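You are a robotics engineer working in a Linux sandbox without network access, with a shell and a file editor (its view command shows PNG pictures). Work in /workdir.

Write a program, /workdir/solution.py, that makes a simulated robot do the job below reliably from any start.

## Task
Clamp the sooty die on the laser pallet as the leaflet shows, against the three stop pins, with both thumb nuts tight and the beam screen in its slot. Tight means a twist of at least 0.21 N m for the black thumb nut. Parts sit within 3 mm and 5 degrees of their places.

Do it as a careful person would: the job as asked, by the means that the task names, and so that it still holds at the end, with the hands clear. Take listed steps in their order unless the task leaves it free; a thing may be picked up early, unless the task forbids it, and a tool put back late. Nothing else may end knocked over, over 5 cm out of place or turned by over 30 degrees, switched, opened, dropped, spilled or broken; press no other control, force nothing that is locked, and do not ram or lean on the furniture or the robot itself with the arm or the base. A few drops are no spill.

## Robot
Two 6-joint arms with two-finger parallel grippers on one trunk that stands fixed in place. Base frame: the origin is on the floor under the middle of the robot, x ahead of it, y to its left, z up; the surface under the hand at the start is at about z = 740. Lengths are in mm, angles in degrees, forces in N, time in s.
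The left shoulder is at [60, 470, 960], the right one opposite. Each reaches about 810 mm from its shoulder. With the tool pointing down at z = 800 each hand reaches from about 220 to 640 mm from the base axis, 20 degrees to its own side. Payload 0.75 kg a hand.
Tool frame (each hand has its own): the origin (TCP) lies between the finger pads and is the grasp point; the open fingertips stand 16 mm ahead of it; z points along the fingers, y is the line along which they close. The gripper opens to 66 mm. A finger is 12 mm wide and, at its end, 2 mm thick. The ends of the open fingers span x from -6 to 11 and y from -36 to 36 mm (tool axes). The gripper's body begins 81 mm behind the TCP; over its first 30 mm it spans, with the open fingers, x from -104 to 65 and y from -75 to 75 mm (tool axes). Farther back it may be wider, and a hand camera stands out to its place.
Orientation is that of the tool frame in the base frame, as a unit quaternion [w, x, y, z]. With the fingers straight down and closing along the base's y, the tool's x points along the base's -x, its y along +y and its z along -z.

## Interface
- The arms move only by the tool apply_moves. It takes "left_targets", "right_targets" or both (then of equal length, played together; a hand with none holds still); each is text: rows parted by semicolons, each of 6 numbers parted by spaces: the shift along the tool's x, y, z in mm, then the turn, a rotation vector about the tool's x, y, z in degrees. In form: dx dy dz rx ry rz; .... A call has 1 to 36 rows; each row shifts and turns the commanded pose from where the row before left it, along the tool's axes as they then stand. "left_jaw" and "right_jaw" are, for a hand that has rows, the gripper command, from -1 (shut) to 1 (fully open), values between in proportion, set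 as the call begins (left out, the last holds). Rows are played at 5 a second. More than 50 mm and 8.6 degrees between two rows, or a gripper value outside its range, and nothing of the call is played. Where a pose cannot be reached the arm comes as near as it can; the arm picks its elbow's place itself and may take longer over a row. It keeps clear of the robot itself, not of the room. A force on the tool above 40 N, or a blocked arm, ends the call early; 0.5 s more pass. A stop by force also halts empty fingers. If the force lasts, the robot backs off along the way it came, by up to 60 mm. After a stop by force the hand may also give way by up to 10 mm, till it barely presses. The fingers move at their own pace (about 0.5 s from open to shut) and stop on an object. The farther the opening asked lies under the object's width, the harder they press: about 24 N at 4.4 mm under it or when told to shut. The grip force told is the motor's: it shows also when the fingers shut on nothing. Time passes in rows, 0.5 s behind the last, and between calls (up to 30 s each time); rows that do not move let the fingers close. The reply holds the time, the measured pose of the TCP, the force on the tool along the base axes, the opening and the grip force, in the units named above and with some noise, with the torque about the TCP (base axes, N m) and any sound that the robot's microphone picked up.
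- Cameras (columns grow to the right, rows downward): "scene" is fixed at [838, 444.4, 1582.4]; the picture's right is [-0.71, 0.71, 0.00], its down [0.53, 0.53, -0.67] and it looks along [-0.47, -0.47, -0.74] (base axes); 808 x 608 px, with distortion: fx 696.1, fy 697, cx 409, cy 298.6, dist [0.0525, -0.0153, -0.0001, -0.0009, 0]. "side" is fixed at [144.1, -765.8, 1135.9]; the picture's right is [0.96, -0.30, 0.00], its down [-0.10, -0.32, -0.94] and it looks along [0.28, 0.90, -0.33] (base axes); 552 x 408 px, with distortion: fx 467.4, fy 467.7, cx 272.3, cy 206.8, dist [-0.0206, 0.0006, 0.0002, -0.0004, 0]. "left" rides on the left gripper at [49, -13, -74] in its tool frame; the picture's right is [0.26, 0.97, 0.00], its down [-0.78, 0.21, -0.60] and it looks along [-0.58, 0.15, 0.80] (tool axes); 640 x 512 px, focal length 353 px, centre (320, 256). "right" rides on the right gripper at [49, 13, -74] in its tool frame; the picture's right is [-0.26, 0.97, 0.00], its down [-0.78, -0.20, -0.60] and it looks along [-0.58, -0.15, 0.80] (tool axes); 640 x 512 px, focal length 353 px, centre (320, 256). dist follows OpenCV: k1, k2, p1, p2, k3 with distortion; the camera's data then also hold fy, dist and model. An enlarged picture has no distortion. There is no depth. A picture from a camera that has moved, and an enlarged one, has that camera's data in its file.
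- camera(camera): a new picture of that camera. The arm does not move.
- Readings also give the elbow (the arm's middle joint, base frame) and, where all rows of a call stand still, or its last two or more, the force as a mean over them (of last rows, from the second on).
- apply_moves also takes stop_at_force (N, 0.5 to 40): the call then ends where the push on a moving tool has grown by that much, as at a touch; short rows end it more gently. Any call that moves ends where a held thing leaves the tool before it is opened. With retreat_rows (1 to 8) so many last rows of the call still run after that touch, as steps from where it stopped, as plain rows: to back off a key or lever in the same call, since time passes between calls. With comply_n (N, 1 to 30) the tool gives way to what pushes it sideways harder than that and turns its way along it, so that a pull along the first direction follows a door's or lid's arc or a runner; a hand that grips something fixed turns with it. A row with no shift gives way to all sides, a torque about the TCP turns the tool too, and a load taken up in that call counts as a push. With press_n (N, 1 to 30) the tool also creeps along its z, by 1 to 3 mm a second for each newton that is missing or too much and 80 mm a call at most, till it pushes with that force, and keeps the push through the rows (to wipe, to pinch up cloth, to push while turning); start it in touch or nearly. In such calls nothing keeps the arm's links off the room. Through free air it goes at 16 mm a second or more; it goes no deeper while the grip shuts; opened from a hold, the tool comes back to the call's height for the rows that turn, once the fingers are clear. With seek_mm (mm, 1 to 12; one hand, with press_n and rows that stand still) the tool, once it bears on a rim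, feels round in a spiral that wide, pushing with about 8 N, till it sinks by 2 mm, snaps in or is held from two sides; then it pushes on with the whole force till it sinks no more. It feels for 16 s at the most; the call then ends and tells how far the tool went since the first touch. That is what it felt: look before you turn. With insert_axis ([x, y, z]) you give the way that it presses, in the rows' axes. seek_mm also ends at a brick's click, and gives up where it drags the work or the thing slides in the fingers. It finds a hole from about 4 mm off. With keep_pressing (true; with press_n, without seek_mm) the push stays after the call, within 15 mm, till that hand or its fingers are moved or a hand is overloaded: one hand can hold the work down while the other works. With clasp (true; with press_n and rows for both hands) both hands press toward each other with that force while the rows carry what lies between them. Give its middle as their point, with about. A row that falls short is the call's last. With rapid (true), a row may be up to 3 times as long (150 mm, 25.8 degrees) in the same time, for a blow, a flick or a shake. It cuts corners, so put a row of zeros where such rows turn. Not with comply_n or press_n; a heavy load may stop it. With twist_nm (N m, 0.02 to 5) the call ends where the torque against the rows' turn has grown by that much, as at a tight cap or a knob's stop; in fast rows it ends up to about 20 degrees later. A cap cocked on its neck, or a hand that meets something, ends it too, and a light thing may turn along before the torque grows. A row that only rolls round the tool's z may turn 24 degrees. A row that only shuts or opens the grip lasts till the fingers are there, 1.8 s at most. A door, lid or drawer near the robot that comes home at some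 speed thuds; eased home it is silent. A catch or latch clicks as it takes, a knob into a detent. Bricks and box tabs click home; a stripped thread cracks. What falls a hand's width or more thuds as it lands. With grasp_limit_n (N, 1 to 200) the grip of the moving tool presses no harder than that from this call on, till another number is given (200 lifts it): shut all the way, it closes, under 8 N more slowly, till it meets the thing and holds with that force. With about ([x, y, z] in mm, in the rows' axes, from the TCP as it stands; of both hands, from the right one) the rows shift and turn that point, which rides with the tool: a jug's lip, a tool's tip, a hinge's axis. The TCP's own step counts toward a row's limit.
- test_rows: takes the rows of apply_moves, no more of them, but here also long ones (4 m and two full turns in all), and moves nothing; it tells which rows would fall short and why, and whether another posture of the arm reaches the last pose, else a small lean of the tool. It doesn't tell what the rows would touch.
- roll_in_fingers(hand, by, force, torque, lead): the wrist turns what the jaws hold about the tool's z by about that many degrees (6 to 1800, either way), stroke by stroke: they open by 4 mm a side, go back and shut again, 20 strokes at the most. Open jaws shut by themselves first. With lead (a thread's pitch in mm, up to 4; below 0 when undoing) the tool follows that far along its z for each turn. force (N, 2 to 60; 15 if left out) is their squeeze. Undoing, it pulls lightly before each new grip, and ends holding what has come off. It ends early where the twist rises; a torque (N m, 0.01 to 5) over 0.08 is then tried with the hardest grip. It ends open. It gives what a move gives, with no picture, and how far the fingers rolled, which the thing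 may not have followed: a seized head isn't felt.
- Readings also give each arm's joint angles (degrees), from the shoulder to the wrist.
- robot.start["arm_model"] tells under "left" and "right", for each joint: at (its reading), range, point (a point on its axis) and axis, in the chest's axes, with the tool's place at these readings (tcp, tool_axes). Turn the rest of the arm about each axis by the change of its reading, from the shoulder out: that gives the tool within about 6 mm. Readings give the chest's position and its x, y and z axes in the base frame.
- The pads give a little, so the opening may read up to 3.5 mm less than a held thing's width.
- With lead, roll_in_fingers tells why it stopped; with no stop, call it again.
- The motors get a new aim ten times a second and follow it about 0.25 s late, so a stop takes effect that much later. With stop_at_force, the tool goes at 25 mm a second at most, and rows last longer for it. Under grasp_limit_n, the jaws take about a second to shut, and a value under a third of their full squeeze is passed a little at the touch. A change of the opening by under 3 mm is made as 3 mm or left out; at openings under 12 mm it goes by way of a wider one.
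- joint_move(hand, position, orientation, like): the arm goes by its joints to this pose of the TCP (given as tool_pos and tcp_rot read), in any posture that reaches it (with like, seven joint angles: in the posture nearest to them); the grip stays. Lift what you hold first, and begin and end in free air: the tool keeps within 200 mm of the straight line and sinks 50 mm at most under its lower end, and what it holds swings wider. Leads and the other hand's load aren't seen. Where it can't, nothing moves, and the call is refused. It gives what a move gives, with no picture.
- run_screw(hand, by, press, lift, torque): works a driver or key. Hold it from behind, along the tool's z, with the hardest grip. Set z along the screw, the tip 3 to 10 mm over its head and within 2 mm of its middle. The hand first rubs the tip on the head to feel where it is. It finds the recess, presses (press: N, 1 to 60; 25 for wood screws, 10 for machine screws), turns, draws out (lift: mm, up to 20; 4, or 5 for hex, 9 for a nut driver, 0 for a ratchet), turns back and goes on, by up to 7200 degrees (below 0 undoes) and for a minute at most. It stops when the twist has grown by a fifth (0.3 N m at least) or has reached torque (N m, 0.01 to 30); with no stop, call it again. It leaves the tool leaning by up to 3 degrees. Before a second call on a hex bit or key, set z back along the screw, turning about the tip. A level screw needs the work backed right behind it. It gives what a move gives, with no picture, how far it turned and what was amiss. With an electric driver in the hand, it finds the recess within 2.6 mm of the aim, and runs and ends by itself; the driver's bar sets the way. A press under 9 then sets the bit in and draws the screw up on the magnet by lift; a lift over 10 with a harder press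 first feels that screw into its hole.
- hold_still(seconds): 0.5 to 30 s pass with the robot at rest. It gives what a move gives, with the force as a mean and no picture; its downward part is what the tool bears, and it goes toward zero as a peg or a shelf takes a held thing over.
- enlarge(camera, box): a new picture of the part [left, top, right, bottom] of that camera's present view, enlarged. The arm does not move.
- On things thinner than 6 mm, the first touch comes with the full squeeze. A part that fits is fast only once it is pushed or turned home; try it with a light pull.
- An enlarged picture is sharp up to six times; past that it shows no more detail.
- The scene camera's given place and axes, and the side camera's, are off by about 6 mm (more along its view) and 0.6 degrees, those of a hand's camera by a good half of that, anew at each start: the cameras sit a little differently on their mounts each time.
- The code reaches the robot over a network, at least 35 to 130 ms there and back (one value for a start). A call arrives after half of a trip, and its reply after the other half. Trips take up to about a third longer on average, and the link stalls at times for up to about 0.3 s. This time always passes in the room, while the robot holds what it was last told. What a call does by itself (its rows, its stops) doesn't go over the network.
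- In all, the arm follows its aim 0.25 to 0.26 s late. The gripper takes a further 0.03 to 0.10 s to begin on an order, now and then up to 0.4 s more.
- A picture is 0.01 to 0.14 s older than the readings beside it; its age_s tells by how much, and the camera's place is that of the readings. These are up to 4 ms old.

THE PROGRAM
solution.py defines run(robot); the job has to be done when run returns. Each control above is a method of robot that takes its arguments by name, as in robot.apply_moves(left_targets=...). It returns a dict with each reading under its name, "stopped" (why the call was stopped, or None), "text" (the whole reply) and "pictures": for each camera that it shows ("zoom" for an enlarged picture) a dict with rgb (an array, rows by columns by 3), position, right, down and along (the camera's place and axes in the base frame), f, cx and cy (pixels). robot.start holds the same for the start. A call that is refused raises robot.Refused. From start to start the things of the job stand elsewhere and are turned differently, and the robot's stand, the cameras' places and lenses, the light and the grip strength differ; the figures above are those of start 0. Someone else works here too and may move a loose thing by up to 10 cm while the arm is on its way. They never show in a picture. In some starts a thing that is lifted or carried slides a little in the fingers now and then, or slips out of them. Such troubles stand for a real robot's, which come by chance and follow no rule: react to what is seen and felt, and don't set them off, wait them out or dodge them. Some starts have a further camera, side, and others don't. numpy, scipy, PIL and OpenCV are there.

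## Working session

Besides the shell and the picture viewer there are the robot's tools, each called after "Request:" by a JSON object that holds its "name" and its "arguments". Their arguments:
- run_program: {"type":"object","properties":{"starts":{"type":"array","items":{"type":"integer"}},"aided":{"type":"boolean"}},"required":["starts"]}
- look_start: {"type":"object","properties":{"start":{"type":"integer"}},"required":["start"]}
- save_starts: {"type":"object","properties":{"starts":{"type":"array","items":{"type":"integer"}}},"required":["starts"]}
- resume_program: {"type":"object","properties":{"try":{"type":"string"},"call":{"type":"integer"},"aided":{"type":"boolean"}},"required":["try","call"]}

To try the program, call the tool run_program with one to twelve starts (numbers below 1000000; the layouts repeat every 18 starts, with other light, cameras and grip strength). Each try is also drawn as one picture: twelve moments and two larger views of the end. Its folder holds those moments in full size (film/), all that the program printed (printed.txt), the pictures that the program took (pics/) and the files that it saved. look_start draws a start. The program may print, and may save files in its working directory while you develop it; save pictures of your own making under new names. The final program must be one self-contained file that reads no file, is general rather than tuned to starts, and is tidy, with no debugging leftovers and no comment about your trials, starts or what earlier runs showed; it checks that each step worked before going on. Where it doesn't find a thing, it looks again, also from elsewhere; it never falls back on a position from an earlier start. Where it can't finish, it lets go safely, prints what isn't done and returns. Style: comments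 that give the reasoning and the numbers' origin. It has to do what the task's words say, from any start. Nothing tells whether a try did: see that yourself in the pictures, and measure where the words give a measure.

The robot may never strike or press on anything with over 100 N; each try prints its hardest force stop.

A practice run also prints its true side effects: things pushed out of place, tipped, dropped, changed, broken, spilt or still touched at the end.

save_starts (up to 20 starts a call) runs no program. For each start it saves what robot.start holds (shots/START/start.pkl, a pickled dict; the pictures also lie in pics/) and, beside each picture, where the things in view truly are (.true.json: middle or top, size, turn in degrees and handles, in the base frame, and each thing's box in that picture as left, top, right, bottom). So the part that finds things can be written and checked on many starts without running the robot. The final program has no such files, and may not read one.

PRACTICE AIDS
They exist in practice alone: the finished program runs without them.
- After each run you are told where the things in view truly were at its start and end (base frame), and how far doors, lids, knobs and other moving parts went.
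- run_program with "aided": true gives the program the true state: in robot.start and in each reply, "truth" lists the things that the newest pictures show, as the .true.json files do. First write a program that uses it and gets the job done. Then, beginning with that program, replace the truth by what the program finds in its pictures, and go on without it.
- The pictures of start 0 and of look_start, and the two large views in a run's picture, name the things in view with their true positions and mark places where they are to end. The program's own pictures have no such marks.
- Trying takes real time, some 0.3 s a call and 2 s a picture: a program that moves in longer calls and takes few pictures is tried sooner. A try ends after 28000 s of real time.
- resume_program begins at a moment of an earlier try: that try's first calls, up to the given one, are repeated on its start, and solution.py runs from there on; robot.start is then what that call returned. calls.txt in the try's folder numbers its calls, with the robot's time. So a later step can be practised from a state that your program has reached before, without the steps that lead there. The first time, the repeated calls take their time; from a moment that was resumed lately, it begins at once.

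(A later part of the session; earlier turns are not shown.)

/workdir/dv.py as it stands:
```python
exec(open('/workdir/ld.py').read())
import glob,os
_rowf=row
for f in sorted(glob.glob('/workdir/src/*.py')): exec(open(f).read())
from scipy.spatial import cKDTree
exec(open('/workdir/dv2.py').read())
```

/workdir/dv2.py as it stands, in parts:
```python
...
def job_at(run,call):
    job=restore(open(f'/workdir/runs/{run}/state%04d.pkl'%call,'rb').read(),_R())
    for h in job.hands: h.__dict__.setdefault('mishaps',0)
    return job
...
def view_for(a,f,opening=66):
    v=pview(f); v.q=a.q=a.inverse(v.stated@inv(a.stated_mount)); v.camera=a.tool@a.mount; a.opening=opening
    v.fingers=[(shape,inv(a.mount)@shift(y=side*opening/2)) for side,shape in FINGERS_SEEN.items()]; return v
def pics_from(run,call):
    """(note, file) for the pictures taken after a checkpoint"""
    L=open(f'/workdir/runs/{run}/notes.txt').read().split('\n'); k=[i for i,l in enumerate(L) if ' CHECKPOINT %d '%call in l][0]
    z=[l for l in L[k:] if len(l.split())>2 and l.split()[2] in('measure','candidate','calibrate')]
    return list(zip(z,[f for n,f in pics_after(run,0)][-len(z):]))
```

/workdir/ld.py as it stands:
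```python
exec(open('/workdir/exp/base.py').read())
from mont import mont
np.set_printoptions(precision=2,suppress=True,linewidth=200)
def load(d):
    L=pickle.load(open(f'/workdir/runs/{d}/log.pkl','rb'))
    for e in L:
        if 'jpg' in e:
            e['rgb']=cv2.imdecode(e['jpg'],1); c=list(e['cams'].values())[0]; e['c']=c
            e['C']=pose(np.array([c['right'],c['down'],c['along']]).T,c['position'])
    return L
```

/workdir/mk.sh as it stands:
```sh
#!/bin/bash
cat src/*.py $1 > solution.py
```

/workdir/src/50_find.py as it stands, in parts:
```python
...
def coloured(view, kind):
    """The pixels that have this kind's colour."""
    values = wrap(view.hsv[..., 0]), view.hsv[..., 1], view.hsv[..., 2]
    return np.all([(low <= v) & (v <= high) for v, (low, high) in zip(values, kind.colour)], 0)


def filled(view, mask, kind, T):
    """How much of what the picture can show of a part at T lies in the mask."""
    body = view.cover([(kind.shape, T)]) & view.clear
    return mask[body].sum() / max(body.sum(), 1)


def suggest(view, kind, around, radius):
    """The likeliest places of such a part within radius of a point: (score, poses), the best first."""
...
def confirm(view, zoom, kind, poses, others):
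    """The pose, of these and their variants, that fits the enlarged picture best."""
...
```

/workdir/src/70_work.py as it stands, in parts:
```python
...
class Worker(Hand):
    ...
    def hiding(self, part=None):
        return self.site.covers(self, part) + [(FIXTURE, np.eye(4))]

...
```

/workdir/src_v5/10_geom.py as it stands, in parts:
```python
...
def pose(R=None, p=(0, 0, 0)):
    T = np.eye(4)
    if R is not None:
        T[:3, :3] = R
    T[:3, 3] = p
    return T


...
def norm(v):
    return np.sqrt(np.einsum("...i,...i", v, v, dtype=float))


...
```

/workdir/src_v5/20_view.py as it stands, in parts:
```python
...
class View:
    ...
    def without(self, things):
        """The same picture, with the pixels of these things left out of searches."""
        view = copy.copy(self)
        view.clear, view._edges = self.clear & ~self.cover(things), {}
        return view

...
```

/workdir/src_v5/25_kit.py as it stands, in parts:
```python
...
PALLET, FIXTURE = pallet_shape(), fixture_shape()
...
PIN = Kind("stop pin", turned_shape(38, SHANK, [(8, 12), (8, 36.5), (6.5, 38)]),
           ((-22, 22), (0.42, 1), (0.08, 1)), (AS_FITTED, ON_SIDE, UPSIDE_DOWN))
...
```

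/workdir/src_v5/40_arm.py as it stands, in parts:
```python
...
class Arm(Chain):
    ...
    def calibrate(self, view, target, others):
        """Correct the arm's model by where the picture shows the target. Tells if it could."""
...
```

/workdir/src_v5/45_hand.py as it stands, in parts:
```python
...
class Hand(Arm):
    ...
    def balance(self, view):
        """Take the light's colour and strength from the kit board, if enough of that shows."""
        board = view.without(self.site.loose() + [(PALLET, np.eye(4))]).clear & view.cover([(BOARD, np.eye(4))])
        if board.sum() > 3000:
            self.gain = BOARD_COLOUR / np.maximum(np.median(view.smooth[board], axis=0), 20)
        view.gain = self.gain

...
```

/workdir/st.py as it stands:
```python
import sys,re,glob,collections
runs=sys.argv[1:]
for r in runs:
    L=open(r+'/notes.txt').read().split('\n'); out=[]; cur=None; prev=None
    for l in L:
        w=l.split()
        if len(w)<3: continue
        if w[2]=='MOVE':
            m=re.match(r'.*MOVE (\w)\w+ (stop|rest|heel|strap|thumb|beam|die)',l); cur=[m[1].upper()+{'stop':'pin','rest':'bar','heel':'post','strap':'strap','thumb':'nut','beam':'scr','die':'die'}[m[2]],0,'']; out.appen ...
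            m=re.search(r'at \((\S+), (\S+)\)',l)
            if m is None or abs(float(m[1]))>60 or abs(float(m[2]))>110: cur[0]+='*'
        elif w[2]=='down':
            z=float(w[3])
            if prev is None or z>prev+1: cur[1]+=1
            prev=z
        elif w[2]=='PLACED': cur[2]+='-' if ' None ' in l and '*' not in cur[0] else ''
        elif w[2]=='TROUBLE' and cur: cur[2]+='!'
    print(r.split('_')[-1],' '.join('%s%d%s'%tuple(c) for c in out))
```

```bash
cd /workdir; ./mk.sh; python lint.py | grep -v "in top"; cat > t68.py <<'EOF'
exec(open('dv.py').read())
run='020_start56'; job=job_at(run,32); h=job.hands[0]; site=job.site
P=pics_from(run,32)
for k,(n,f) in enumerate(P[:22]): print(k,n[:110],f[-12:])
wide=[f for n,f in P if 'calibrate left' in n][2]
v=view_for(h,wide); h.calibrate(v,FIXTURE,[]); h.balance(v)
G=suggest(v.without([(PALLET,np.eye(4))]),PIN,np.array([-50,330,-15.]),170)[:5]
z=view_for(h,[f for n,f in P if 'candidate stop pin' in n][0])
for s,poses in G:
    if norm(poses[0][:2,3]-(80,269))<25:
        fit=confirm(v,z,PIN,poses,h.hiding()); print(round(s,2),poses[0][:3,3],fit.share,fit.count,fit.pose[:3,3],fit.pose[:3,2],filled(v,coloured(v,PIN),PIN,fit.pose))
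EOF
python t68.py
```

```text
attrs? ['BytesIO', 'Pickler', 'Unpickler', '__module__', 'apply_moves', 'cached_property', 'default_rng', 'discard', 'enlarge', 'equations', 'joint_move', 'normal', 'process_time', 'simplices', 'time', 'uniform']
unused ['__getattr__', '__str__', 'persistent_id', 'persistent_load', 'restore']
long [16, 37, 1980]
0   111   17 calibrate left 0.88 952 [ 1.27  0.81  1.18 -0.08 -0.08  0.07] [1.06 1.04 0.74 0.15 0.14 0.11] ics/050_left
1   118   18 candidate thumb nut 0.73 0.81 465 [-155.02   24.21  -11.81] [-0.  0.  1.] ics/051_zoom
2   130   21 candidate thumb nut 0.53 0.34 107 [-233.08  -32.2   -17.44] [ 1.    0.   -0.02] ics/052_zoom
3   139   23 candidate thumb nut 0.52 0.32 102 [-233.21  -78.54  -17.45] [ 1.   -0.   -0.03] ics/053_zoom
4   147   24 candidate thumb nut 0.52 0.36 113 [-233.33  -57.13  -17.43] [ 1.    0.   -0.03] ics/054_zoom
5   152   24 calibrate left 0.83 854 [-0.75  0.92 -1.21 -0.01  0.09  0.05] [0.97 0.89 0.82 0.14 0.15 0.11] ics/057_left
6   162   26 candidate rest bar 0.73 0.80 153 [-48.12 212.22  -9.93] [ 0.06 -0.02  1.  ] ics/058_zoom
7   177   29 candidate heel post 0.46 0.90 433 [-20.83 336.29  -5.38] [0. 0. 1.] ics/060_zoom
8   184   30 candidate thumb nut 0.70 0.79 455 [-158.07  135.41  -11.49] [-0.  0.  1.] ics/061_zoom
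9   190   31 calibrate left 0.87 384 [ 0.43 -0.83  0.11 -0.3  -0.06 -0.08] [0.76 0.64 0.65 0.21 0.16 0.12] ics/064_left
10   207   34 candidate stop pin 0.63 0.56 187 [ 80.48 269.26  -1.97] [ 0.01 -0.   -1.  ] ics/065_zoom
11   212   35 candidate stop pin 0.59 0.93 329 [ 29.21 365.12 -13.25] [0. 0. 1.] ics/066_zoom
12   234   39 candidate heel post 0.55 0.96 415 [ 73.05 377.25  -5.57] [ 0. -0.  1.] ics/067_zoom
13   240   39 calibrate left 0.88 482 [-0.57 -0.06 -0.06 -0.05  0.17  0.  ] [0.61 0.56 0.61 0.16 0.13 0.11] ics/070_left
14   248   40 calibrate left 0.92 831 [-0.22  0.3   0.35  0.11 -0.01  0.01] [0.44 0.43 0.45 0.12 0.11 0.1 ] ics/073_left
15   252   41 candidate stop pin 0.65 0.90 332 [ 57.3  152.76  -1.41] [0. 0. 1.] ics/074_zoom
16   263   42 calibrate right 0.86 890 [-0.62 -1.1  -0.75  0.01  0.11  0.05] [1.03 1.44 1.09 0.13 0.17 0.11] cs/079_right
17   271   44 candidate strap clamp 0.72 0.90 396 [-113.49  -94.67   -6.65] [0.01 0.   1.  ] ics/080_zoom
18   285   47 candidate die 0.76 0.79 439 [ -34.16 -249.57  -11.7 ] [-0.  0.  1.] ics/081_zoom
19   292   48 calibrate right 0.67 313 [ 0.82  0.62 -0.35  0.05  0.04  0.13] [0.83 0.69 0.62 0.24 0.14 0.12] cs/084_right
20   297   49 candidate beam screen 0.43 0.98 357 [  48.18 -228.78   14.88] [0.01 0.   1.  ] ics/085_zoom
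21   302   49 calibrate right 0.91 494 [-0.6  -1.62  0.3  -0.31  0.07 -0.08] [0.54 0.58 0.61 0.12 0.15 0.1 ] cs/087_right
0.5 [ 67.77 272.96  -1.  ] 0.9527896995708155 222 [ 81.5  268.92 -13.35] [-0.  0.  1.] 0.7159309021113244
```

Request:
{"name": "run_program", "arguments": {"starts": [56,54,58,60,61,62,63,65,66,71,74,82]}}

```text
start 56: the program ran to its end; ended at 1855 s after 1214 calls; force stops 0; side effects: none; picture: runs/021_start56/film.png
truly, at the start (base frame, mm): stop pin middle [503.0, 345.0, 759.0], turned 63.0 degrees; stop pin middle [555.0, 249.0, 759.0], turned 136.0 degrees; stop pin middle [531.0, 133.0, 771.0], turned 6.0 degrees; sooty die middle [439.0, -269.0, 761.0], turned 20.0 degrees; rest bar middle [355.0, 327.0, 746.0], turned 9.0 degrees; heel post middle [547.0, 357.0, 767.0], turned -130.0 degrees; strap clamp middle [360.0, -115.0, 766.0], turned -90.0 degrees; rest bar middle [426.0, 192.0, 762.0], turned 158.0 degrees; heel post middle [453.0, 316.0, 767.0], turned -160.0 degrees; strap clamp middle [360.0, -248.0, 766.0], turned -90.0 degrees; beam screen middle [522.0, -248.0, 787.0], turned -90.0 degrees; black thumb nut middle [316.0, 115.0, 759.0], turned 59.0 degrees; black thumb nut middle [319.0, 4.0, 759.0], turned -96.0 degrees; laser pallet middle [474.0, -20.0, 794.0], turned -90.0 degrees; cream kit board middle [432.0, -20.0, 754.0], turned -90.0 degrees; pallet leaflet middle [718.0, -125.0, 873.0], turned -98.0 degrees
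truly, at the end (base frame, mm): stop pin middle [507.0, 2.0, 779.0], turned -8.0 degrees; stop pin middle [474.0, 30.0, 779.0], turned -165.0 degrees; stop pin middle [506.0, -45.0, 779.0], turned 92.0 degrees; sooty die middle [474.0, -21.0, 797.0], turned 89.0 degrees; rest bar middle [473.0, -45.0, 777.0], turned -91.0 degrees; heel post middle [473.0, -121.0, 786.0], turned -79.0 degrees; strap clamp middle [473.0, -92.0, 812.0], turned -90.0 degrees; rest bar middle [474.0, 3.0, 777.0], turned 90.0 degrees; heel post middle [474.0, 79.0, 787.0], turned -91.0 degrees; strap clamp middle [474.0, 51.0, 812.0], turned 91.0 degrees; beam screen middle [525.0, -22.0, 794.0], turned -90.0 degrees; black thumb nut middle [474.0, 49.0, 825.0], turned -160.0 degrees; black thumb nut middle [473.0, -91.0, 825.0], turned 12.0 degrees; blue t-shirt middle [643.0, -521.0, 786.0], its own corners (two of the hem, then the upper outer ends) [[686.0, -423.0, 742.0], [668.0, -455.0, 741.0], [604.0, -424.0, 771.0], [618.0, -425.0, 744.0]], the middle of its top edge [622.0, -579.0, 819.0], 12% lying open
Trouble: the stop pin is not where it was
Done: all parts seen in place, both nuts tight.

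start 54: the program ran to its end; ended at 1991 s after 1274 calls; force stops 0; side effects: none; picture: runs/021_start54/film.png
truly, at the start (base frame, mm): stop pin middle [491.0, 292.0, 771.0], turned -36.0 degrees; stop pin middle [424.0, 274.0, 771.0], turned -54.0 degrees; stop pin middle [462.0, 203.0, 771.0], turned -90.0 degrees; sooty die middle [399.0, -154.0, 761.0], turned 73.0 degrees; rest bar middle [454.0, 337.0, 762.0], turned -117.0 degrees; heel post middle [427.0, 237.0, 779.0], turned -55.0 degrees; strap clamp middle [310.0, -65.0, 766.0], turned -90.0 degrees; rest bar middle [355.0, 389.0, 750.0], turned 165.0 degrees; heel post middle [390.0, 359.0, 767.0], turned 8.0 degrees; strap clamp middle [310.0, -198.0, 766.0], turned -90.0 degrees; beam screen middle [472.0, -198.0, 787.0], turned -90.0 degrees; black thumb nut middle [274.0, 183.0, 759.0], turned -128.0 degrees; black thumb nut middle [325.0, 90.0, 759.0], turned -14.0 degrees; cream kit board middle [382.0, 30.0, 754.0], turned -90.0 degrees; laser pallet middle [424.0, 30.0, 794.0], turned -90.0 degrees
truly, at the end (base frame, mm): stop pin middle [457.0, 5.0, 779.0], turned 124.0 degrees; stop pin middle [457.0, 53.0, 779.0], turned 56.0 degrees; stop pin middle [425.0, 81.0, 779.0], turned 0.0 degrees; sooty die middle [424.0, 29.0, 797.0], turned 90.0 degrees; rest bar middle [424.0, 54.0, 777.0], turned -90.0 degrees; heel post middle [425.0, 129.0, 787.0], turned 15.0 degrees; strap clamp middle [425.0, 101.0, 812.0], turned 91.0 degrees; rest bar middle [424.0, 6.0, 777.0], turned -90.0 degrees; heel post middle [425.0, -71.0, 787.0], turned -123.0 degrees; strap clamp middle [425.0, -43.0, 812.0], turned -90.0 degrees; beam screen middle [476.0, 29.0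, 794.0], turned 90.0 degrees; black thumb nut middle [425.0, 100.0, 825.0], turned 174.0 degrees; black thumb nut middle [424.0, -40.0, 825.0], turned -99.0 degrees; blue t-shirt middle [593.0, -471.0, 786.0], its own corners (two of the hem, then the upper outer ends) [[636.0, -373.0, 742.0], [618.0, -405.0, 741.0], [554.0, -374.0, 771.0], [568.0, -375.0, 744.0]], the middle of its top edge [572.0, -529.0, 819.0], 12% lying open
Trouble: the die is not where it was
Trouble: the die at (0, 0) on the pallet does not go in
Trouble: the right arm was stopped: stopped in row 5 (right hand): the held thing left the tool; the commanded pose is now the measured one
Done: all parts seen in place, both nuts tight.

start 58: the program ran to its end; ended at 1821 s after 1112 calls; force stops 0; side effects: none; picture: runs/021_start58/film.png
truly, at the start (base frame, mm): stop pin middle [478.0, 380.0, 771.0], turned 61.0 degrees; stop pin middle [581.0, 343.0, 748.0], turned -93.0 degrees; stop pin middle [546.0, 253.0, 771.0], turned -46.0 degrees; sooty die middle [444.0, -148.0, 761.0], turned -90.0 degrees; rest bar middle [408.0, 356.0, 762.0], turned 38.0 degrees; heel post middle [548.0, 446.0, 767.0], turned 66.0 degrees; strap clamp middle [360.0, -15.0, 766.0], turned -90.0 degrees; rest bar middle [388.0, 308.0, 762.0], turned -80.0 degrees; heel post middle [505.0, 463.0, 767.0], turned -28.0 degrees; strap clamp middle [360.0, -148.0, 766.0], turned -90.0 degrees; beam screen middle [522.0, -148.0, 787.0], turned -90.0 degrees; black thumb nut middle [346.0, 228.0, 759.0], turned -122.0 degrees; black thumb nut middle [371.0, 161.0, 759.0], turned -132.0 degrees; laser pallet middle [474.0, 80.0, 794.0], turned -90.0 degrees; cream kit board middle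 [432.0, 80.0, 754.0], turned -90.0 degrees; pallet leaflet middle [757.0, 95.0, 873.0], turned -79.0 degrees
truly, at the end (base frame, mm): stop pin middle [508.0, 103.0, 779.0], turned -179.0 degrees; stop pin middle [475.0, 130.0, 779.0], turned -124.0 degrees; stop pin middle [508.0, 54.0, 779.0], turned 34.0 degrees; sooty die middle [475.0, 80.0, 797.0], turned -90.0 degrees; rest bar middle [475.0, 103.0, 777.0], turned 90.0 degrees; heel post middle [475.0, -21.0, 787.0], turned 15.0 degrees; strap clamp middle [476.0, 150.0, 812.0], turned 90.0 degrees; rest bar middle [474.0, 55.0, 777.0], turned -90.0 degrees; heel post middle [475.0, 179.0, 786.0], turned 42.0 degrees; strap clamp middle [474.0, 7.0, 812.0], turned -90.0 degrees; beam screen middle [527.0, 78.0, 794.0], turned -91.0 degrees; black thumb nut middle [475.0, 149.0, 825.0], turned -172.0 degrees; black thumb nut middle [474.0, 9.0, 825.0], turned 53.0 degrees; blue t-shirt middle [643.0, -421.0, 786.0], its own corners (two of the hem, then the upper outer ends) [[686.0, -323.0, 742.0], [667.0, -355.0, 741.0], [603.0, -324.0, 771.0], [617.0, -325.0, 744.0]], the middle of its top edge [622.0, -480.0, 819.0], 12% lying open
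Done: all parts seen in place, both nuts tight.

start 60: the program ran to its end; ended at 1827 s after 1140 calls; force stops 0; side effects: none; picture: runs/021_start60/film.png
truly, at the start (base frame, mm): stop pin middle [547.0, 381.0, 771.0], turned 70.0 degrees; stop pin middle [546.0, 331.0, 771.0], turned -168.0 degrees; stop pin middle [512.0, 253.0, 771.0], turned -90.0 degrees; sooty die middle [475.0, -213.0, 761.0], turned 82.0 degrees; rest bar middle [413.0, 346.0, 762.0], turned -11.0 degrees; heel post middle [445.0, 426.0, 767.0], turned 31.0 degrees; strap clamp middle [360.0, -15.0, 766.0], turned -90.0 degrees; rest bar middle [470.0, 376.0, 762.0], turned -11.0 degrees; heel post middle [503.0, 446.0, 767.0], turned -107.0 degrees; strap clamp middle [360.0, -148.0, 766.0], turned -90.0 degrees; beam screen middle [522.0, -148.0, 787.0], turned -90.0 degrees; black thumb nut middle [368.0, 196.0, 759.0], turned 135.0 degrees; black thumb nut middle [330.0, 90.0, 759.0], turned -15.0 degrees; laser pallet middle [474.0, 80.0, 794.0], turned -90.0 degrees; cream kit board middle [432.0, 80.0, 754.0], turned -90.0 degrees; pallet leaflet middle [703.0, 137.0, 873.0], turned -86.0 degrees
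truly, at the end (base frame, mm): stop pin middle [475.0, 130.0, 779.0], turned 146.0 degrees; stop pin middle [507.0, 55.0, 779.0], turned -138.0 degrees; stop pin middle [507.0, 103.0, 779.0], turned -180.0 degrees; sooty die middle [475.0, 80.0, 797.0], turned 90.0 degrees; rest bar middle [474.0, 55.0, 777.0], turned 90.0 degrees; heel post middle [475.0, 179.0, 787.0], turned 102.0 degrees; strap clamp middle [475.0, 151.0, 812.0], turned 91.0 degrees; rest bar middle [474.0, 103.0, 777.0], turned -90.0 degrees; heel post middle [475.0, -21.0, 786.0], turned 133.0 degrees; strap clamp middle [474.0, 7.0, 812.0], turned -89.0 degrees; beam screen middle [526.0, 79.0, 794.0], turned -90.0 degrees; black thumb nut middle [475.0, 9.0, 825.0], turned 147.0 degrees; black thumb nut middle [475.0, 149.0, 825.0], turned -74.0 degrees; blue t-shirt middle [643.0, -421.0, 786.0], its own corners (two of the hem, then the upper outer ends) [[686.0, -323.0, 742.0], [667.0, -355.0, 741.0], [603.0, -324.0, 771.0], [617.0, -325.0, 744.0]], the middle of its top edge [622.0, -480.0, 819.0], 12% lying open
Trouble: the rest bar is not where it was
Done: all parts seen in place, both nuts tight.

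start 61: the program ran to its end; ended at 1841 s after 1165 calls; force stops 0; side effects: none; picture: runs/021_start61/film.png
truly, at the start (base frame, mm): stop pin middle [544.0, 408.0, 759.0], turned 21.0 degrees; stop pin middle [504.0, 363.0, 759.0], turned -100.0 degrees; stop pin middle [526.0, 207.0, 771.0], turned -118.0 degrees; sooty die middle [444.0, -198.0, 761.0], turned -90.0 degrees; rest bar middle [443.0, 382.0, 750.0], turned 180.0 degrees; heel post middle [379.0, 298.0, 779.0], turned 0.0 degrees; strap clamp middle [360.0, -65.0, 766.0], turned -90.0 degrees; rest bar middle [416.0, 251.0, 762.0], turned -173.0 degrees; heel post middle [481.0, 258.0, 779.0], turned 75.0 degrees; strap clamp middle [360.0, -198.0, 766.0], turned -90.0 degrees; beam screen middle [522.0, -198.0, 787.0], turned -90.0 degrees; black thumb nut middle [376.0, 137.0, 759.0], turned -101.0 degrees; black thumb nut middle [281.0, 80.0, 747.0], turned 73.0 degrees; cream kit board middle [432.0, 30.0, 754.0], turned -90.0 degrees; laser pallet middle [474.0, 30.0, 794.0], turned -90.0 degrees
truly, at the end (base frame, mm): stop pin middle [507.0, 52.0, 779.0], turned -18.0 degrees; stop pin middle [506.0, 5.0, 779.0], turned 120.0 degrees; stop pin middle [474.0, 80.0, 779.0], turned -30.0 degrees; sooty die middle [475.0, 29.0, 797.0], turned -91.0 degrees; rest bar middle [474.0, 53.0, 777.0], turned -91.0 degrees; heel post middle [474.0, 129.0, 787.0], turned 70.0 degrees; strap clamp middle [474.0, 102.0, 812.0], turned 90.0 degrees; rest bar middle [473.0, 5.0, 777.0], turned 89.0 degrees; heel post middle [473.0, -71.0, 786.0], turned -26.0 degrees; strap clamp middle [473.0, -43.0, 812.0], turned -91.0 degrees; beam screen middle [525.0,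 28.0, 794.0], turned -90.0 degrees; black thumb nut middle [474.0, 99.0, 825.0], turned -145.0 degrees; black thumb nut middle [473.0, -41.0, 825.0], turned 31.0 degrees; blue t-shirt middle [643.0, -471.0, 786.0], its own corners (two of the hem, then the upper outer ends) [[686.0, -373.0, 742.0], [667.0, -405.0, 741.0], [603.0, -374.0, 771.0], [617.0, -375.0, 744.0]], the middle of its top edge [622.0, -530.0, 819.0], 12% lying open
Done: all parts seen in place, both nuts tight.

start 62: the program ran to its end; ended at 1609 s after 1049 calls; force stops 0; side effects: none; picture: runs/021_start62/film.png
truly, at the start (base frame, mm): stop pin middle [521.0, 453.0, 759.0], turned -17.0 degrees; stop pin middle [486.0, 436.0, 771.0], turned 122.0 degrees; stop pin middle [462.0, 303.0, 771.0], turned -90.0 degrees; sooty die middle [394.0, -98.0, 761.0], turned -90.0 degrees; rest bar middle [360.0, 459.0, 759.0], turned 162.0 degrees; heel post middle [319.0, 369.0, 779.0], turned 121.0 degrees; strap clamp middle [310.0, 35.0, 766.0], turned -90.0 degrees; rest bar middle [434.0, 325.0, 762.0], turned 3.0 degrees; heel post middle [365.0, 341.0, 779.0], turned -90.0 degrees; strap clamp middle [310.0, -98.0, 766.0], turned -90.0 degrees; beam screen middle [472.0, -98.0, 787.0], turned -90.0 degrees; black thumb nut middle [270.0, 210.0, 759.0], turned 123.0 degrees; black thumb nut middle [292.0, 117.0, 759.0], turned -32.0 degrees; laser pallet middle [424.0, 130.0, 794.0], turned -90.0 degrees; cream kit board middle [382.0, 130.0, 754.0], turned -90.0 degrees; pallet leaflet middle [660.0, 27.0, 873.0], turned -88.0 degrees
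truly, at the end (base frame, mm): stop pin middle [426.0, 180.0, 779.0], turned 78.0 degrees; stop pin middle [458.0, 153.0, 779.0], turned 122.0 degrees; stop pin middle [458.0, 105.0, 779.0], turned -90.0 degrees; sooty die middle [426.0, 130.0, 797.0], turned -90.0 degrees; rest bar middle [425.0, 153.0, 777.0], turned 90.0 degrees; heel post middle [426.0, 229.0, 786.0], turned -169.0 degrees; strap clamp middle [426.0, 200.0, 812.0], turned 90.0 degrees; rest bar middle [425.0, 105.0, 777.0], turned -90.0 degrees; heel post middle [426.0, 29.0, 786.0], turned 10.0 degrees; strap clamp middle [426.0, 56.0, 812.0], turned -89.0 degrees; beam screen middle [477.0, 129.0, 794.0], turned -90.0 degrees; black thumb nut middle [426.0, 199.0, 825.0], turned 75.0 degrees; black thumb nut middle [425.0, 59.0, 825.0], turned -92.0 degrees; blue t-shirt middle [593.0, -371.0, 786.0], its own corners (two of the hem, then the upper outer ends) [[636.0, -273.0, 742.0], [617.0, -305.0, 741.0], [553.0, -274.0, 771.0], [567.0, -275.0, 744.0]], the middle of its top edge [572.0, -430.0, 819.0], 12% lying open; cream kit board middle [383.0, 130.0, 754.0], turned -90.0 degrees; laser pallet middle [425.0, 129.0, 794.0], turned -90.0 degrees
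Done: all parts seen in place, both nuts tight.

start 63: the program ran to its end; ended at 1633 s after 1017 calls; force stops 0; side effects: none; picture: runs/021_start63/film.png
truly, at the start (base frame, mm): stop pin middle [448.0, 349.0, 771.0], turned -75.0 degrees; stop pin middle [495.0, 263.0, 771.0], turned 134.0 degrees; stop pin middle [462.0, 203.0, 771.0], turned -90.0 degrees; sooty die middle [392.0, -274.0, 761.0], turned -88.0 degrees; rest bar middle [429.0, 403.0, 750.0], turned 145.0 degrees; heel post middle [349.0, 278.0, 779.0], turned -76.0 degrees; strap clamp middle [310.0, -65.0, 766.0], turned -90.0 degrees; rest bar middle [371.0, 397.0, 750.0], turned -55.0 degrees; heel post middle [394.0, 314.0, 779.0], turned 29.0 degrees; strap clamp middle [310.0, -198.0, 766.0], turned -90.0 degrees; beam screen middle [472.0, -198.0, 787.0], turned -90.0 degrees; black thumb nut middle [332.0, 149.0, 759.0], turned -77.0 degrees; black thumb nut middle [325.0, 29.0, 759.0], turned -136.0 degrees; laser pallet middle [424.0, 30.0, 794.0], turned -90.0 degrees; cream kit board middle [382.0, 30.0, 754.0], turned -90.0 degrees; pallet leaflet middle [659.0, 43.0, 873.0], turned -79.0 degrees
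truly, at the end (base frame, mm): stop pin middle [459.0, 8.0, 779.0], turned 135.0 degrees; stop pin middle [459.0, 56.0, 779.0], turned -105.0 degrees; stop pin middle [426.0, 83.0, 779.0], turned 0.0 degrees; sooty die middle [427.0, 32.0, 797.0], turned -91.0 degrees; rest bar middle [425.0, 8.0, 777.0], turned 90.0 degrees; heel post middle [426.0, 131.0, 786.0], turned -6.0 degrees; strap clamp middle [427.0, 103.0, 812.0], turned 90.0 degrees; rest bar middle [426.0, 56.0, 777.0], turned -90.0 degrees; heel post middle [426.0, -68.0, 786.0], turned -130.0 degrees; strap clamp middle [426.0, -40.0, 812.0], turned -90.0 degrees; beam screen middle [478.0, 31.0, 794.0], turned -90.0 degrees; black thumb nut middle [426.0, -38.0, 825.0], turned 128.0 degrees; black thumb nut middle [426.0, 102.0, 825.0], turned 175.0 degrees; blue t-shirt middle [593.0, -471.0, 786.0], its own corners (two of the hem, then the upper outer ends) [[636.0, -373.0, 742.0], [618.0, -405.0, 741.0], [554.0, -374.0, 771.0], [568.0, -375.0, 744.0]], the middle of its top edge [572.0, -529.0, 819.0], 12% lying open
Done: all parts seen in place, both nuts tight.

start 65: the program ran to its end; ended at 2070 s after 1243 calls; force stops 0; side effects: none; picture: runs/021_start65/film.png
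truly, at the start (base frame, mm): stop pin middle [563.0, 321.0, 759.0], turned -42.0 degrees; stop pin middle [485.0, 282.0, 771.0], turned 77.0 degrees; stop pin middle [574.0, 217.0, 748.0], turned -90.0 degrees; sooty die middle [435.0, -274.0, 761.0], turned 92.0 degrees; rest bar middle [372.0, 300.0, 762.0], turned -90.0 degrees; heel post middle [421.0, 357.0, 767.0], turned -61.0 degrees; strap clamp middle [360.0, -65.0, 766.0], turned -90.0 degrees; rest bar middle [364.0, 387.0, 750.0], turned 64.0 degrees; heel post middle [365.0, 271.0, 779.0], turned 81.0 degrees; strap clamp middle [360.0, -198.0, 766.0], turned -90.0 degrees; beam screen middle [522.0, -198.0, 787.0], turned -90.0 degrees; black thumb nut middle [298.0, 128.0, 753.0], turned -95.0 degrees; black thumb nut middle [301.0, -16.0, 753.0], turned -93.0 degrees; cream kit board middle [432.0, 30.0, 754.0], turned -90.0 degrees; laser pallet middle [474.0, 30.0, 794.0], turned -90.0 degrees; pallet leaflet middle [732.0, 52.0, 873.0], turned -81.0 degrees
truly, at the end (base frame, mm): stop pin middle [507.0, 8.0, 779.0], turned 79.0 degrees; stop pin middle [507.0, 55.0, 779.0], turned 9.0 degrees; stop pin middle [475.0, 82.0, 779.0], turned -169.0 degrees; sooty die middle [473.0, 31.0, 797.0], turned -91.0 degrees; rest bar middle [474.0, 7.0, 777.0], turned 90.0 degrees; heel post middle [475.0, -68.0, 786.0], turned -11.0 degrees; strap clamp middle [475.0, 103.0, 812.0], turned 90.0 degrees; rest bar middle [474.0, 55.0, 777.0], turned -91.0 degrees; heel post middle [475.0, 131.0, 786.0], turned 151.0 degrees; strap clamp middle [474.0, -40.0, 812.0], turned -89.0 degrees; beam screen middle [526.0, 31.0, 794.0], turned -90.0 degrees; black thumb nut middle [474.0, -39.0, 825.0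], turned -173.0 degrees; black thumb nut middle [474.0, 101.0, 825.0], turned -24.0 degrees; blue t-shirt middle [643.0, -471.0, 786.0], its own corners (two of the hem, then the upper outer ends) [[686.0, -373.0, 742.0], [667.0, -405.0, 741.0], [603.0, -374.0, 771.0], [617.0, -375.0, 744.0]], the middle of its top edge [622.0, -530.0, 819.0], 12% lying open
Trouble: the die lies otherwise than thought
Trouble: the left arm was stopped: stopped in row 4 (left hand): the held thing left the tool; the commanded pose is now the measured one
Trouble: the right arm was stopped: stopped in row 4 (right hand): the held thing left the tool; the commanded pose is now the measured one
Done: all parts seen in place, both nuts tight.

start 66: the program ran to its end; ended at 2133 s after 1321 calls; force stops 0; side effects: none; picture: runs/021_start66/film.png
truly, at the start (base frame, mm): stop pin middle [562.0, 315.0, 771.0], turned -90.0 degrees; stop pin middle [639.0, 259.0, 748.0], turned 86.0 degrees; stop pin middle [512.0, 175.0, 771.0], turned -69.0 degrees; sooty die middle [496.0, -249.0, 761.0], turned 146.0 degrees; rest bar middle [514.0, 239.0, 762.0], turned 174.0 degrees; heel post middle [605.0, 350.0, 767.0], turned -29.0 degrees; strap clamp middle [410.0, -65.0, 766.0], turned -90.0 degrees; rest bar middle [436.0, 364.0, 758.0], turned -27.0 degrees; heel post middle [478.0, 334.0, 779.0], turned 132.0 degrees; strap clamp middle [410.0, -198.0, 766.0], turned -90.0 degrees; beam screen middle [572.0, -198.0, 787.0], turned -90.0 degrees; black thumb nut middle [410.0, 115.0, 759.0], turned -90.0 degrees; black thumb nut middle [367.0, 26.0, 759.0], turned -173.0 degrees; cream kit board middle [482.0, 30.0, 754.0], turned -90.0 degrees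; laser pallet middle [524.0, 30.0, 794.0], turned -90.0 degrees
truly, at the end (base frame, mm): stop pin middle [557.0, 54.0, 779.0], turned -2.0 degrees; stop pin middle [524.0, 81.0, 779.0], turned 78.0 degrees; stop pin middle [556.0, 6.0, 779.0], turned 33.0 degrees; sooty die middle [524.0, 31.0, 797.0], turned 90.0 degrees; rest bar middle [523.0, 6.0, 777.0], turned -90.0 degrees; heel post middle [524.0, 130.0, 787.0], turned -89.0 degrees; strap clamp middle [524.0, 102.0, 812.0], turned 90.0 degrees; rest bar middle [523.0, 54.0, 777.0], turned -90.0 degrees; heel post middle [523.0, -70.0, 787.0], turned -158.0 degrees; strap clamp middle [523.0, -41.0, 812.0], turned -89.0 degrees; beam screen middle [575.0, 31.0, 794.0], turned -90.0 degrees; black thumb nut middle [524.0, 100.0, 825.0], turned -15.0 degrees; black thumb nut middle [524.0, -40.0, 825.0], turned 179.0 degrees
Done: all parts seen in place, both nuts tight.

start 71: the program ran to its end; ended at 2048 s after 1283 calls; force stops 0; side effects: none; picture: runs/021_start71/film.png
truly, at the start (base frame, mm): stop pin middle [535.0, 244.0, 748.0], turned -89.0 degrees; stop pin middle [493.0, 147.0, 771.0], turned -177.0 degrees; stop pin middle [476.0, 79.0, 771.0], turned -76.0 degrees; sooty die middle [414.0, -253.0, 761.0], turned 119.0 degrees; rest bar middle [357.0, 217.0, 762.0], turned 156.0 degrees; heel post middle [417.0, 244.0, 779.0], turned -174.0 degrees; strap clamp middle [310.0, -165.0, 766.0], turned -90.0 degrees; rest bar middle [502.0, 300.0, 750.0], turned -25.0 degrees; heel post middle [437.0, 207.0, 779.0], turned 12.0 degrees; strap clamp middle [310.0, -298.0, 766.0], turned -90.0 degrees; beam screen middle [472.0, -298.0, 787.0], turned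 -90.0 degrees; black thumb nut middle [307.0, 63.0, 759.0], turned -111.0 degrees; black thumb nut middle [301.0, -66.0, 759.0], turned -163.0 degrees; laser pallet middle [424.0, -70.0, 794.0], turned -90.0 degrees; cream kit board middle [382.0, -70.0, 754.0], turned -90.0 degrees; pallet leaflet middle [651.0, -157.0, 873.0], turned -88.0 degrees
truly, at the end (base frame, mm): stop pin middle [426.0, -18.0, 779.0], turned 146.0 degrees; stop pin middle [458.0, -92.0, 779.0], turned -176.0 degrees; stop pin middle [458.0, -44.0, 779.0], turned -117.0 degrees; sooty die middle [426.0, -67.0, 797.0], turned -91.0 degrees; rest bar middle [425.0, -92.0, 777.0], turned 90.0 degrees; heel post middle [426.0, -168.0, 786.0], turned -104.0 degrees; strap clamp middle [426.0, 4.0, 812.0], turned 91.0 degrees; rest bar middle [425.0, -44.0, 777.0], turned 90.0 degrees; heel post middle [426.0, 32.0, 786.0], turned 92.0 degrees; strap clamp middle [426.0, -140.0, 812.0], turned -90.0 degrees; beam screen middle [478.0, -68.0, 794.0], turned -90.0 degrees; black thumb nut middle [426.0, 2.0, 825.0], turned -123.0 degrees; black thumb nut middle [426.0, -138.0, 825.0], turned 100.0 degrees; blue t-shirt middle [593.0, -571.0, 786.0], its own corners (two of the hem, then the upper outer ends) [[636.0, -473.0, 742.0], [617.0, -505.0, 741.0], [553.0, -474.0, 771.0], [567.0, -475.0, 744.0]], the middle of its top edge [572.0, -630.0, 819.0], 12% lying open
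Done: all parts seen in place, both nuts tight.

start 74: the program ran to its end; ended at 2034 s after 1323 calls; force stops 0; side effects: none; picture: runs/021_start74/film.png
truly, at the start (base frame, mm): stop pin middle [503.0, 345.0, 759.0], turned 63.0 degrees; stop pin middle [555.0, 249.0, 759.0], turned 136.0 degrees; stop pin middle [531.0, 133.0, 771.0], turned 6.0 degrees; sooty die middle [439.0, -269.0, 761.0], turned 20.0 degrees; rest bar middle [355.0, 327.0, 746.0], turned 9.0 degrees; heel post middle [547.0, 357.0, 767.0], turned -130.0 degrees; strap clamp middle [360.0, -115.0, 766.0], turned -90.0 degrees; rest bar middle [426.0, 192.0, 762.0], turned 158.0 degrees; heel post middle [453.0, 316.0, 767.0], turned -160.0 degrees; strap clamp middle [360.0, -248.0, 766.0], turned -90.0 degrees; beam screen middle [522.0, -248.0, 787.0], turned -90.0 degrees; black thumb nut middle [316.0, 115.0, 759.0], turned 59.0 degrees; black thumb nut middle [319.0, 4.0, 759.0], turned -96.0 degrees; cream kit board middle [432.0, -20.0, 754.0], turned -90.0 degrees; laser pallet middle [474.0, -20.0, 794.0], turned -90.0 degrees; pallet leaflet middle [718.0, -126.0, 873.0], turned -98.0 degrees
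truly, at the end (base frame, mm): stop pin middle [508.0, 2.0, 779.0], turned 7.0 degrees; stop pin middle [476.0, 29.0, 779.0], turned -165.0 degrees; stop pin middle [508.0, -46.0, 779.0], turned -4.0 degrees; sooty die middle [476.0, -21.0, 797.0], turned 89.0 degrees; rest bar middle [475.0, -45.0, 777.0], turned -91.0 degrees; heel post middle [476.0, 79.0, 786.0], turned 151.0 degrees; strap clamp middle [476.0, -92.0, 812.0], turned -90.0 degrees; rest bar middle [475.0, 3.0, 777.0], turned -90.0 degrees; heel post middle [475.0, -121.0, 786.0], turned -180.0 degrees; strap clamp middle [477.0, 51.0, 812.0], turned 90.0 degrees; beam screen middle [527.0, -22.0, 794.0], turned -90.0 degrees; black thumb nut middle [475.0, -91.0, 825.0], turned -105.0 degrees; black thumb nut middle [476.0, 49.0, 825.0], turned 26.0 degrees; blue t-shirt middle [643.0, -521.0, 786.0], its own corners (two of the hem, then the upper outer ends) [[686.0, -423.0, 742.0], [667.0, -455.0, 741.0], [603.0, -424.0, 771.0], [617.0, -425.0, 744.0]], the middle of its top edge [622.0, -580.0, 819.0], 12% lying open
Trouble: the stop pin is not where it was
Trouble: the left arm was stopped: stopped in row 4 (left hand): the held thing left the tool; the commanded pose is now the measured one
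Done: all parts seen in place, both nuts tight.

start 82: the program ran to its end; ended at 2067 s after 1300 calls; force stops 0; side effects: none; picture: runs/021_start82/film.png
truly, at the start (base frame, mm): stop pin middle [562.0, 357.0, 759.0], turned 13.0 degrees; stop pin middle [500.0, 331.0, 771.0], turned -147.0 degrees; stop pin middle [582.0, 257.0, 748.0], turned -91.0 degrees; sooty die middle [418.0, -100.0, 761.0], turned 90.0 degrees; rest bar middle [466.0, 376.0, 762.0], turned -167.0 degrees; heel post middle [531.0, 459.0, 767.0], turned -46.0 degrees; strap clamp middle [360.0, -15.0, 766.0], turned -90.0 degrees; rest bar middle [388.0, 392.0, 762.0], turned 0.0 degrees; heel post middle [363.0, 283.0, 779.0], turned -157.0 degrees; strap clamp middle [360.0, -148.0, 766.0], turned -90.0 degrees; beam screen middle [522.0, -148.0, 787.0], turned -90.0 degrees; black thumb nut middle [325.0, 235.0, 759.0], turned 109.0 degrees; black thumb nut middle [360.0, 95.0, 759.0], turned -90.0 degrees; cream kit board middle [432.0, 80.0, 754.0], turned -90.0 degrees; laser pallet middle [474.0, 80.0, 794.0], turned -90.0 degrees; pallet leaflet middle [734.0, 38.0, 873.0], turned -105.0 degrees
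truly, at the end (base frame, mm): stop pin middle [507.0, 56.0, 779.0], turned 129.0 degrees; stop pin middle [507.0, 105.0, 779.0], turned 2.0 degrees; stop pin middle [475.0, 132.0, 779.0], turned 25.0 degrees; sooty die middle [475.0, 80.0, 797.0], turned 89.0 degrees; rest bar middle [474.0, 105.0, 777.0], turned 90.0 degrees; heel post middle [474.0, -19.0, 786.0], turned -166.0 degrees; strap clamp middle [475.0, 152.0, 812.0], turned 90.0 degrees; rest bar middle [473.0, 56.0, 777.0], turned -90.0 degrees; heel post middle [475.0, 180.0, 786.0], turned -87.0 degrees; strap clamp middle [474.0, 10.0, 812.0], turned -90.0 degrees; beam screen middle [526.0, 80.0, 794.0], turned -90.0 degrees; black thumb nut middle [473.0, 11.0, 825.0], turned -57.0 degrees; black thumb nut middle [474.0, 151.0, 825.0], turned -124.0 degrees; blue t-shirt middle [643.0, -421.0, 786.0], its own corners (two of the hem, then the upper outer ends) [[686.0, -323.0, 742.0], [668.0, -355.0, 741.0], [604.0, -324.0, 771.0], [618.0, -325.0, 744.0]], the middle of its top edge [622.0, -479.0, 819.0], 12% lying open
Trouble: the stop pin is not where it was
Trouble: the rest bar lies otherwise than thought
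Trouble: the rest bar lies otherwise than thought
Done: all parts seen in place, both nuts tight.
```

```bash
cd /workdir; rm -rf src_v6; cp -r src src_v6; python st.py runs/021_start*; for s in 54 65; do echo "== $s"; grep -E "MOVE|TROUBLE|PLACED|LOOK|candidate" runs/021_start$s/notes.txt | sed 's/ on the pallet//' | cut -c1-150 | grep -B2 -A7 TROUBLE; done
```

```text
start54 Lpin1 Lpin1 Lpin2 Lbar1 Lbar1- Lbar1 Rdie0! Rdie6! Rdie*1 Rdie1 Lpost1 Lpost2 Lstrap1 Rstrap0! Rstrap1 Lnut1 Lnut1 Rscr1
start56 Lpin1 Lpin1 Lpin*0! Lpin1 Lbar1 Lbar*1 Lbar*1 Rbar1 Rdie1 Lpost1 Lpost*1 Rpost1 Rstrap1 Rstrap1 Lnut1 Rnut1 Rscr1
start58 Lpin1 Lpin1 Lpin*1 Lpin1 Lbar1 Lbar1 Rdie*1 Ldie1 Lpost1 Lpost1 Lstrap1 Rstrap1 Lnut1 Lnut1 Rscr1
start60 Lpin1 Lpin1 Lpin1 Lbar1 Lbar0! Lbar1 Rdie*1 Ldie1 Lpost1 Lpost1 Lstrap1 Rstrap1 Lnut1 Lnut1 Rscr1
start61 Lpin1 Lpin1 Lpin1 Lbar1 Lbar1 Rdie*1 Ldie1 Lpost1 Lpost1 Lstrap1 Rstrap1 Lnut1 Lnut*1 Lnut1 Rscr1
start62 Lpin1 Lpin1 Lpin1 Lbar1 Lbar1 Rdie*1 Ldie1 Lpost1 Lpost1 Lstrap1 Lstrap1 Lnut1 Lnut1 Lscr1
start63 Lpin1 Lpin1 Lpin1 Lbar1 Lbar1 Rdie1 Lpost1 Lpost1 Lstrap1 Rstrap1 Lnut1 Lnut1 Rscr1
start65 Lpin1 Lpin1 Lpin*1 Lpin1 Lbar1 Lbar1 Rdie*0! Rdie*1 Ldie1 Lpost1 Lpost1 Lstrap1 Rstrap1 Lnut*1 Lnut1 Lnut*1 Lnut0! Lnut1 Rscr0! Rscr1
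start66 Lpin1 Lpin1 Lpin*1 Lpin1 Lbar1 Lbar1 Rdie*1 Ldie1 Lpost1 Lpost*1 Rpost2 Rstrap*1 Lstrap1 Rstrap1 Lnut1 Rnut1 Rscr*0 Lscr1
start71 Lpin1 Lpin*1 Rpin1 Lpin*1 Lpin1 Lbar1 Lbar*1 Rbar1 Rdie1 Lpost1 Lpost*1 Rpost1 Rstrap4 Rstrap1 Lnut1 Rnut1 Rscr3
start74 Lpin2 Lpin1 Lpin*0! Lpin1 Lbar1 Lbar*1 Lbar*1 Rbar1 Rdie1 Lpost0! Lpost4 Lpost*1 Rpost4 Rstrap1 Rstrap1 Lnut1 Rnut1 Rscr1
start82 Lpin1 Lpin2 Lpin*0! Lpin*1 Lpin1 Lbar0! Lbar1 Lbar0! Lbar1 Rdie*1 Ldie1 Lpost2 Lpost1 Lstrap1 Rstrap2 Lnut1 Lnut1 Rscr4
== 54
  845   78 PLACED rest bar the rest bar at (0, -24) [-0.35 -0.02 -0.18  0.64  1.36 -1.19]
  845   79 MOVE right die 3.33 the die at (0, 0) [ -24.46 -183.93  -11.18] [ 38.03  31.22 107.21  25.86  27.28 -56.54] [ 49.82  53.78  53.85  15.24  5
  865   81 TROUBLE the die is not where it was
  879   82 LOOK right [ -25.6  -184.76    0.  ] ['die']
  886   84 LOOK right [  59.4  -184.76    0.  ] ['die']
  894   86 LOOK right [  16.9  -111.14    0.  ] ['die']
  901   88 LOOK right [ -68.1  -111.14    0.  ] ['die']
  907   90 candidate die 1 0.20 128 [ 5.09  0.38 24.78] [-0.06 -0.08  1.  ]
  912   91 LOOK right [-110.6  -184.76    0.  ] ['die']
  918   94 candidate die 1 0.25 150 [ 2.25  0.47 21.75] [-0.03 -0.11  0.99]
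  920   94 candidate die 0.86 0.86 462 [ -27.26 -270.48  -11.26] [ 0.   -0.01  1.  ]
  920   94 MOVE right die 3.41 the die at (0, 0) [ -27.26 -270.48  -11.18] [ 26.67  26.   118.15  36.01  27.47 -81.66] [ 49.8   53.89  53.65  15.27  5
 1097  109 TROUBLE the die at (0, 0) does not go in
 1105  112 MOVE right die 7.53 the die at (-40, -260) [ 0.47 -0.59 53.03] [ 49.61  51.56  52.35  14.89  61.6  -45.52] [ 45.94  28.12 113.21 -32.19  37
 1155  117 PLACED die None [-0.09 -1.85  0.56  0.21  0.12 -0.08]
 1155  117 MOVE right die 5.98 the die at (0, 0) [ -39.   -258.44  -11.18] [ 45.86  28.78 112.62 -32.21  37.96 101.82] [ 49.84  54.1   53.57  15.29  5
 1229  123 PLACED die the die at (0, 0) [-0.72  0.86 -0.22 -0.03 -0.11  0.17]
 1230  123 MOVE left heel post 0.00 the heel post at (0, 100) [  3.4  207.13   6.5 ] [31.87 30.77 99.36  1.02 48.73 30.56] [ 42.5   38.97  81.9    1.0
 1295  131 PLACED heel post the heel post at (0, 100) [ 0.24 -0.47  0.46  0.01  0.13  0.  ]
 1297  131 MOVE left heel post 2.00 the heel post at (0, -100) [-33.76 329.28  -5.5 ] [ 34.66  20.49 131.27 -57.18  33.22 124.19] [ 50.19  56.7   52.6
--
 1453  143 PLACED strap clamp the strap clamp at (0, 72) [-0.49 -0.42 -0.85  1.04 -0.18  0.12]
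 1453  144 MOVE right strap clamp 0.50 the strap clamp at (0, -72) [-113.44 -228.04   -6.12] [ 46.56  23.74 116.47   0.37  39.61 136.54] [ 49.11  50.2
 1475  146 TROUBLE the right arm was stopped: stopped in row 5 (right hand): the held thing left the tool; the commanded pose is now the measured one
 1488  147 LOOK right [-112.74 -225.8     0.  ] ['strap clamp']
 1491  148 candidate strap clamp 1 0.25 117 [  4.75 -73.95  51.74] [-0.06  0.01  1.  ]
 1493  149 candidate strap clamp 0.77 0.92 400 [-110.55 -228.01   -6.63] [0.01 0.   1.  ]
 1493  149 MOVE right strap clamp 3.18 the strap clamp at (0, -72) [-110.55 -228.01   -6.12] [ 43.3   21.75 121.09  14.51  31.07 -58.5 ] [ 47.27  45.1
 1555  155 PLACED strap clamp the strap clamp at (0, -72) [ 0.29  0.71 -0.08  0.2  -0.36  0.05]
 1556  156 MOVE left thumb nut 0.00 the thumb nut at (0, 70) [-150.08  153.29  -12.5 ] [ 52.77  23.53 119.21   0.88  36.15  51.61] [45.04 39.66 71.08 
 1618  163 PLACED thumb nut the thumb nut at (0, 70) [ 0.   -0.19  0.34 -0.21  0.38  0.  ]
== 65
  883   89 PLACED rest bar the rest bar at (0, -24) [-0.49 -0.01 -0.29  2.29 -0.46  0.7 ]
  886   92 MOVE right die 28.52 the die at (-124, 0) [ -39.18 -304.55  -11.18] [   5.28   38.81  110.36   69.66   57.08 -140.89] [50.33 40.75 90.25 58
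  902   93 TROUBLE the die lies otherwise than thought
  916   95 MOVE right die 9.44 the die at (-124, 0) [ -39.05 -305.39  -11.18] [ 31.74  35.68  96.19 -10.75  55.53 -53.02] [  61.21   52.58   62.6    -
  971  100 PLACED die None [-0.58  0.63  1.36  0.63 -0.01 -0.06]
  971  100 MOVE left die 3.03 the die at (0, 0) [-124.82    0.25  -11.18] [  46.72   53.31   66.02   29.06   69.11 -118.55] [ 40.07  47.56  69.69  29.
 1057  107 PLACED die the die at (0, 0) [ 0.71  1.67  0.25 -0.06  0.08 -0.24]
 1058  108 MOVE left heel post 0.00 the heel post at (0, 100) [-108.59  241.07    6.5 ] [ 34.07  21.08 117.67  -1.84  38.98  31.78] [ 40.11  45.91  68
 1123  114 PLACED heel post the heel post at (0, 100) [ 0.36 -0.39  0.47 -0.33  0.17  0.  ]
 1124  115 MOVE left heel post 3.67 the heel post at (0, -100) [-52.61 327.13  -5.5 ] [   4.06   41.12   93.61   25.59   75.55 -152.09] [ 45.55  61.75
--
 1524  163 PLACED thumb nut None [ 0.35  0.48 -0.49 -0.02  0.32 -0.  ]
 1524  164 MOVE left thumb nut 4.52 the thumb nut at (0, -70) [-124.17  280.66   -5.38] [ 57.06  36.58 116.47 -50.1   63.36 -28.89] [ 43.32  51.75  57
 1544  166 TROUBLE the left arm was stopped: stopped in row 4 (left hand): the held thing left the tool; the commanded pose is now the measured one
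 1558  168 LOOK left [-123.83  279.79    0.  ] ['thumb nut']
 1561  169 candidate thumb nut 0.83 0.82 471 [-115.92  290.25  -11.51] [0. 0. 1.]
 1561  169 MOVE left thumb nut 4.25 the thumb nut at (0, -70) [-115.92  290.25  -12.5 ] [ 45.51  26.1  123.36 -42.83  45.31 136.  ] [ 48.6   50.57  56
 1618  176 PLACED thumb nut the thumb nut at (0, -70) [-0.25  0.45 -0.03  0.06  0.14  0.  ]
 2776  200 MOVE right beam screen 4.42 the beam screen at (52, 0) [  48.57 -228.56   14.9 ] [  11.75   40.42   86.33   50.01   57.62 -107.72] [ 34.52 
 2797  202 TROUBLE the right arm was stopped: stopped in row 4 (right hand): the held thing left the tool; the commanded pose is now the measured one
 2812  203 LOOK right [  48.53 -226.21    0.  ] ['beam screen']
 2814  203 candidate beam screen 0.87 0.99 357 [  48.32 -245.9    13.84] [0.01 0.   1.  ]
 2815  204 MOVE right beam screen 7.06 the beam screen at (52, 0) [  48.32 -245.9    14.9 ] [   9.71   39.4    88.37   50.19   57.83 -109.53] [ 34.52 
 2904  210 PLACED beam screen the beam screen at (52, 0) [-0.05 -0.01 -0.32 -0.15 -0.19  0.6 ]
```

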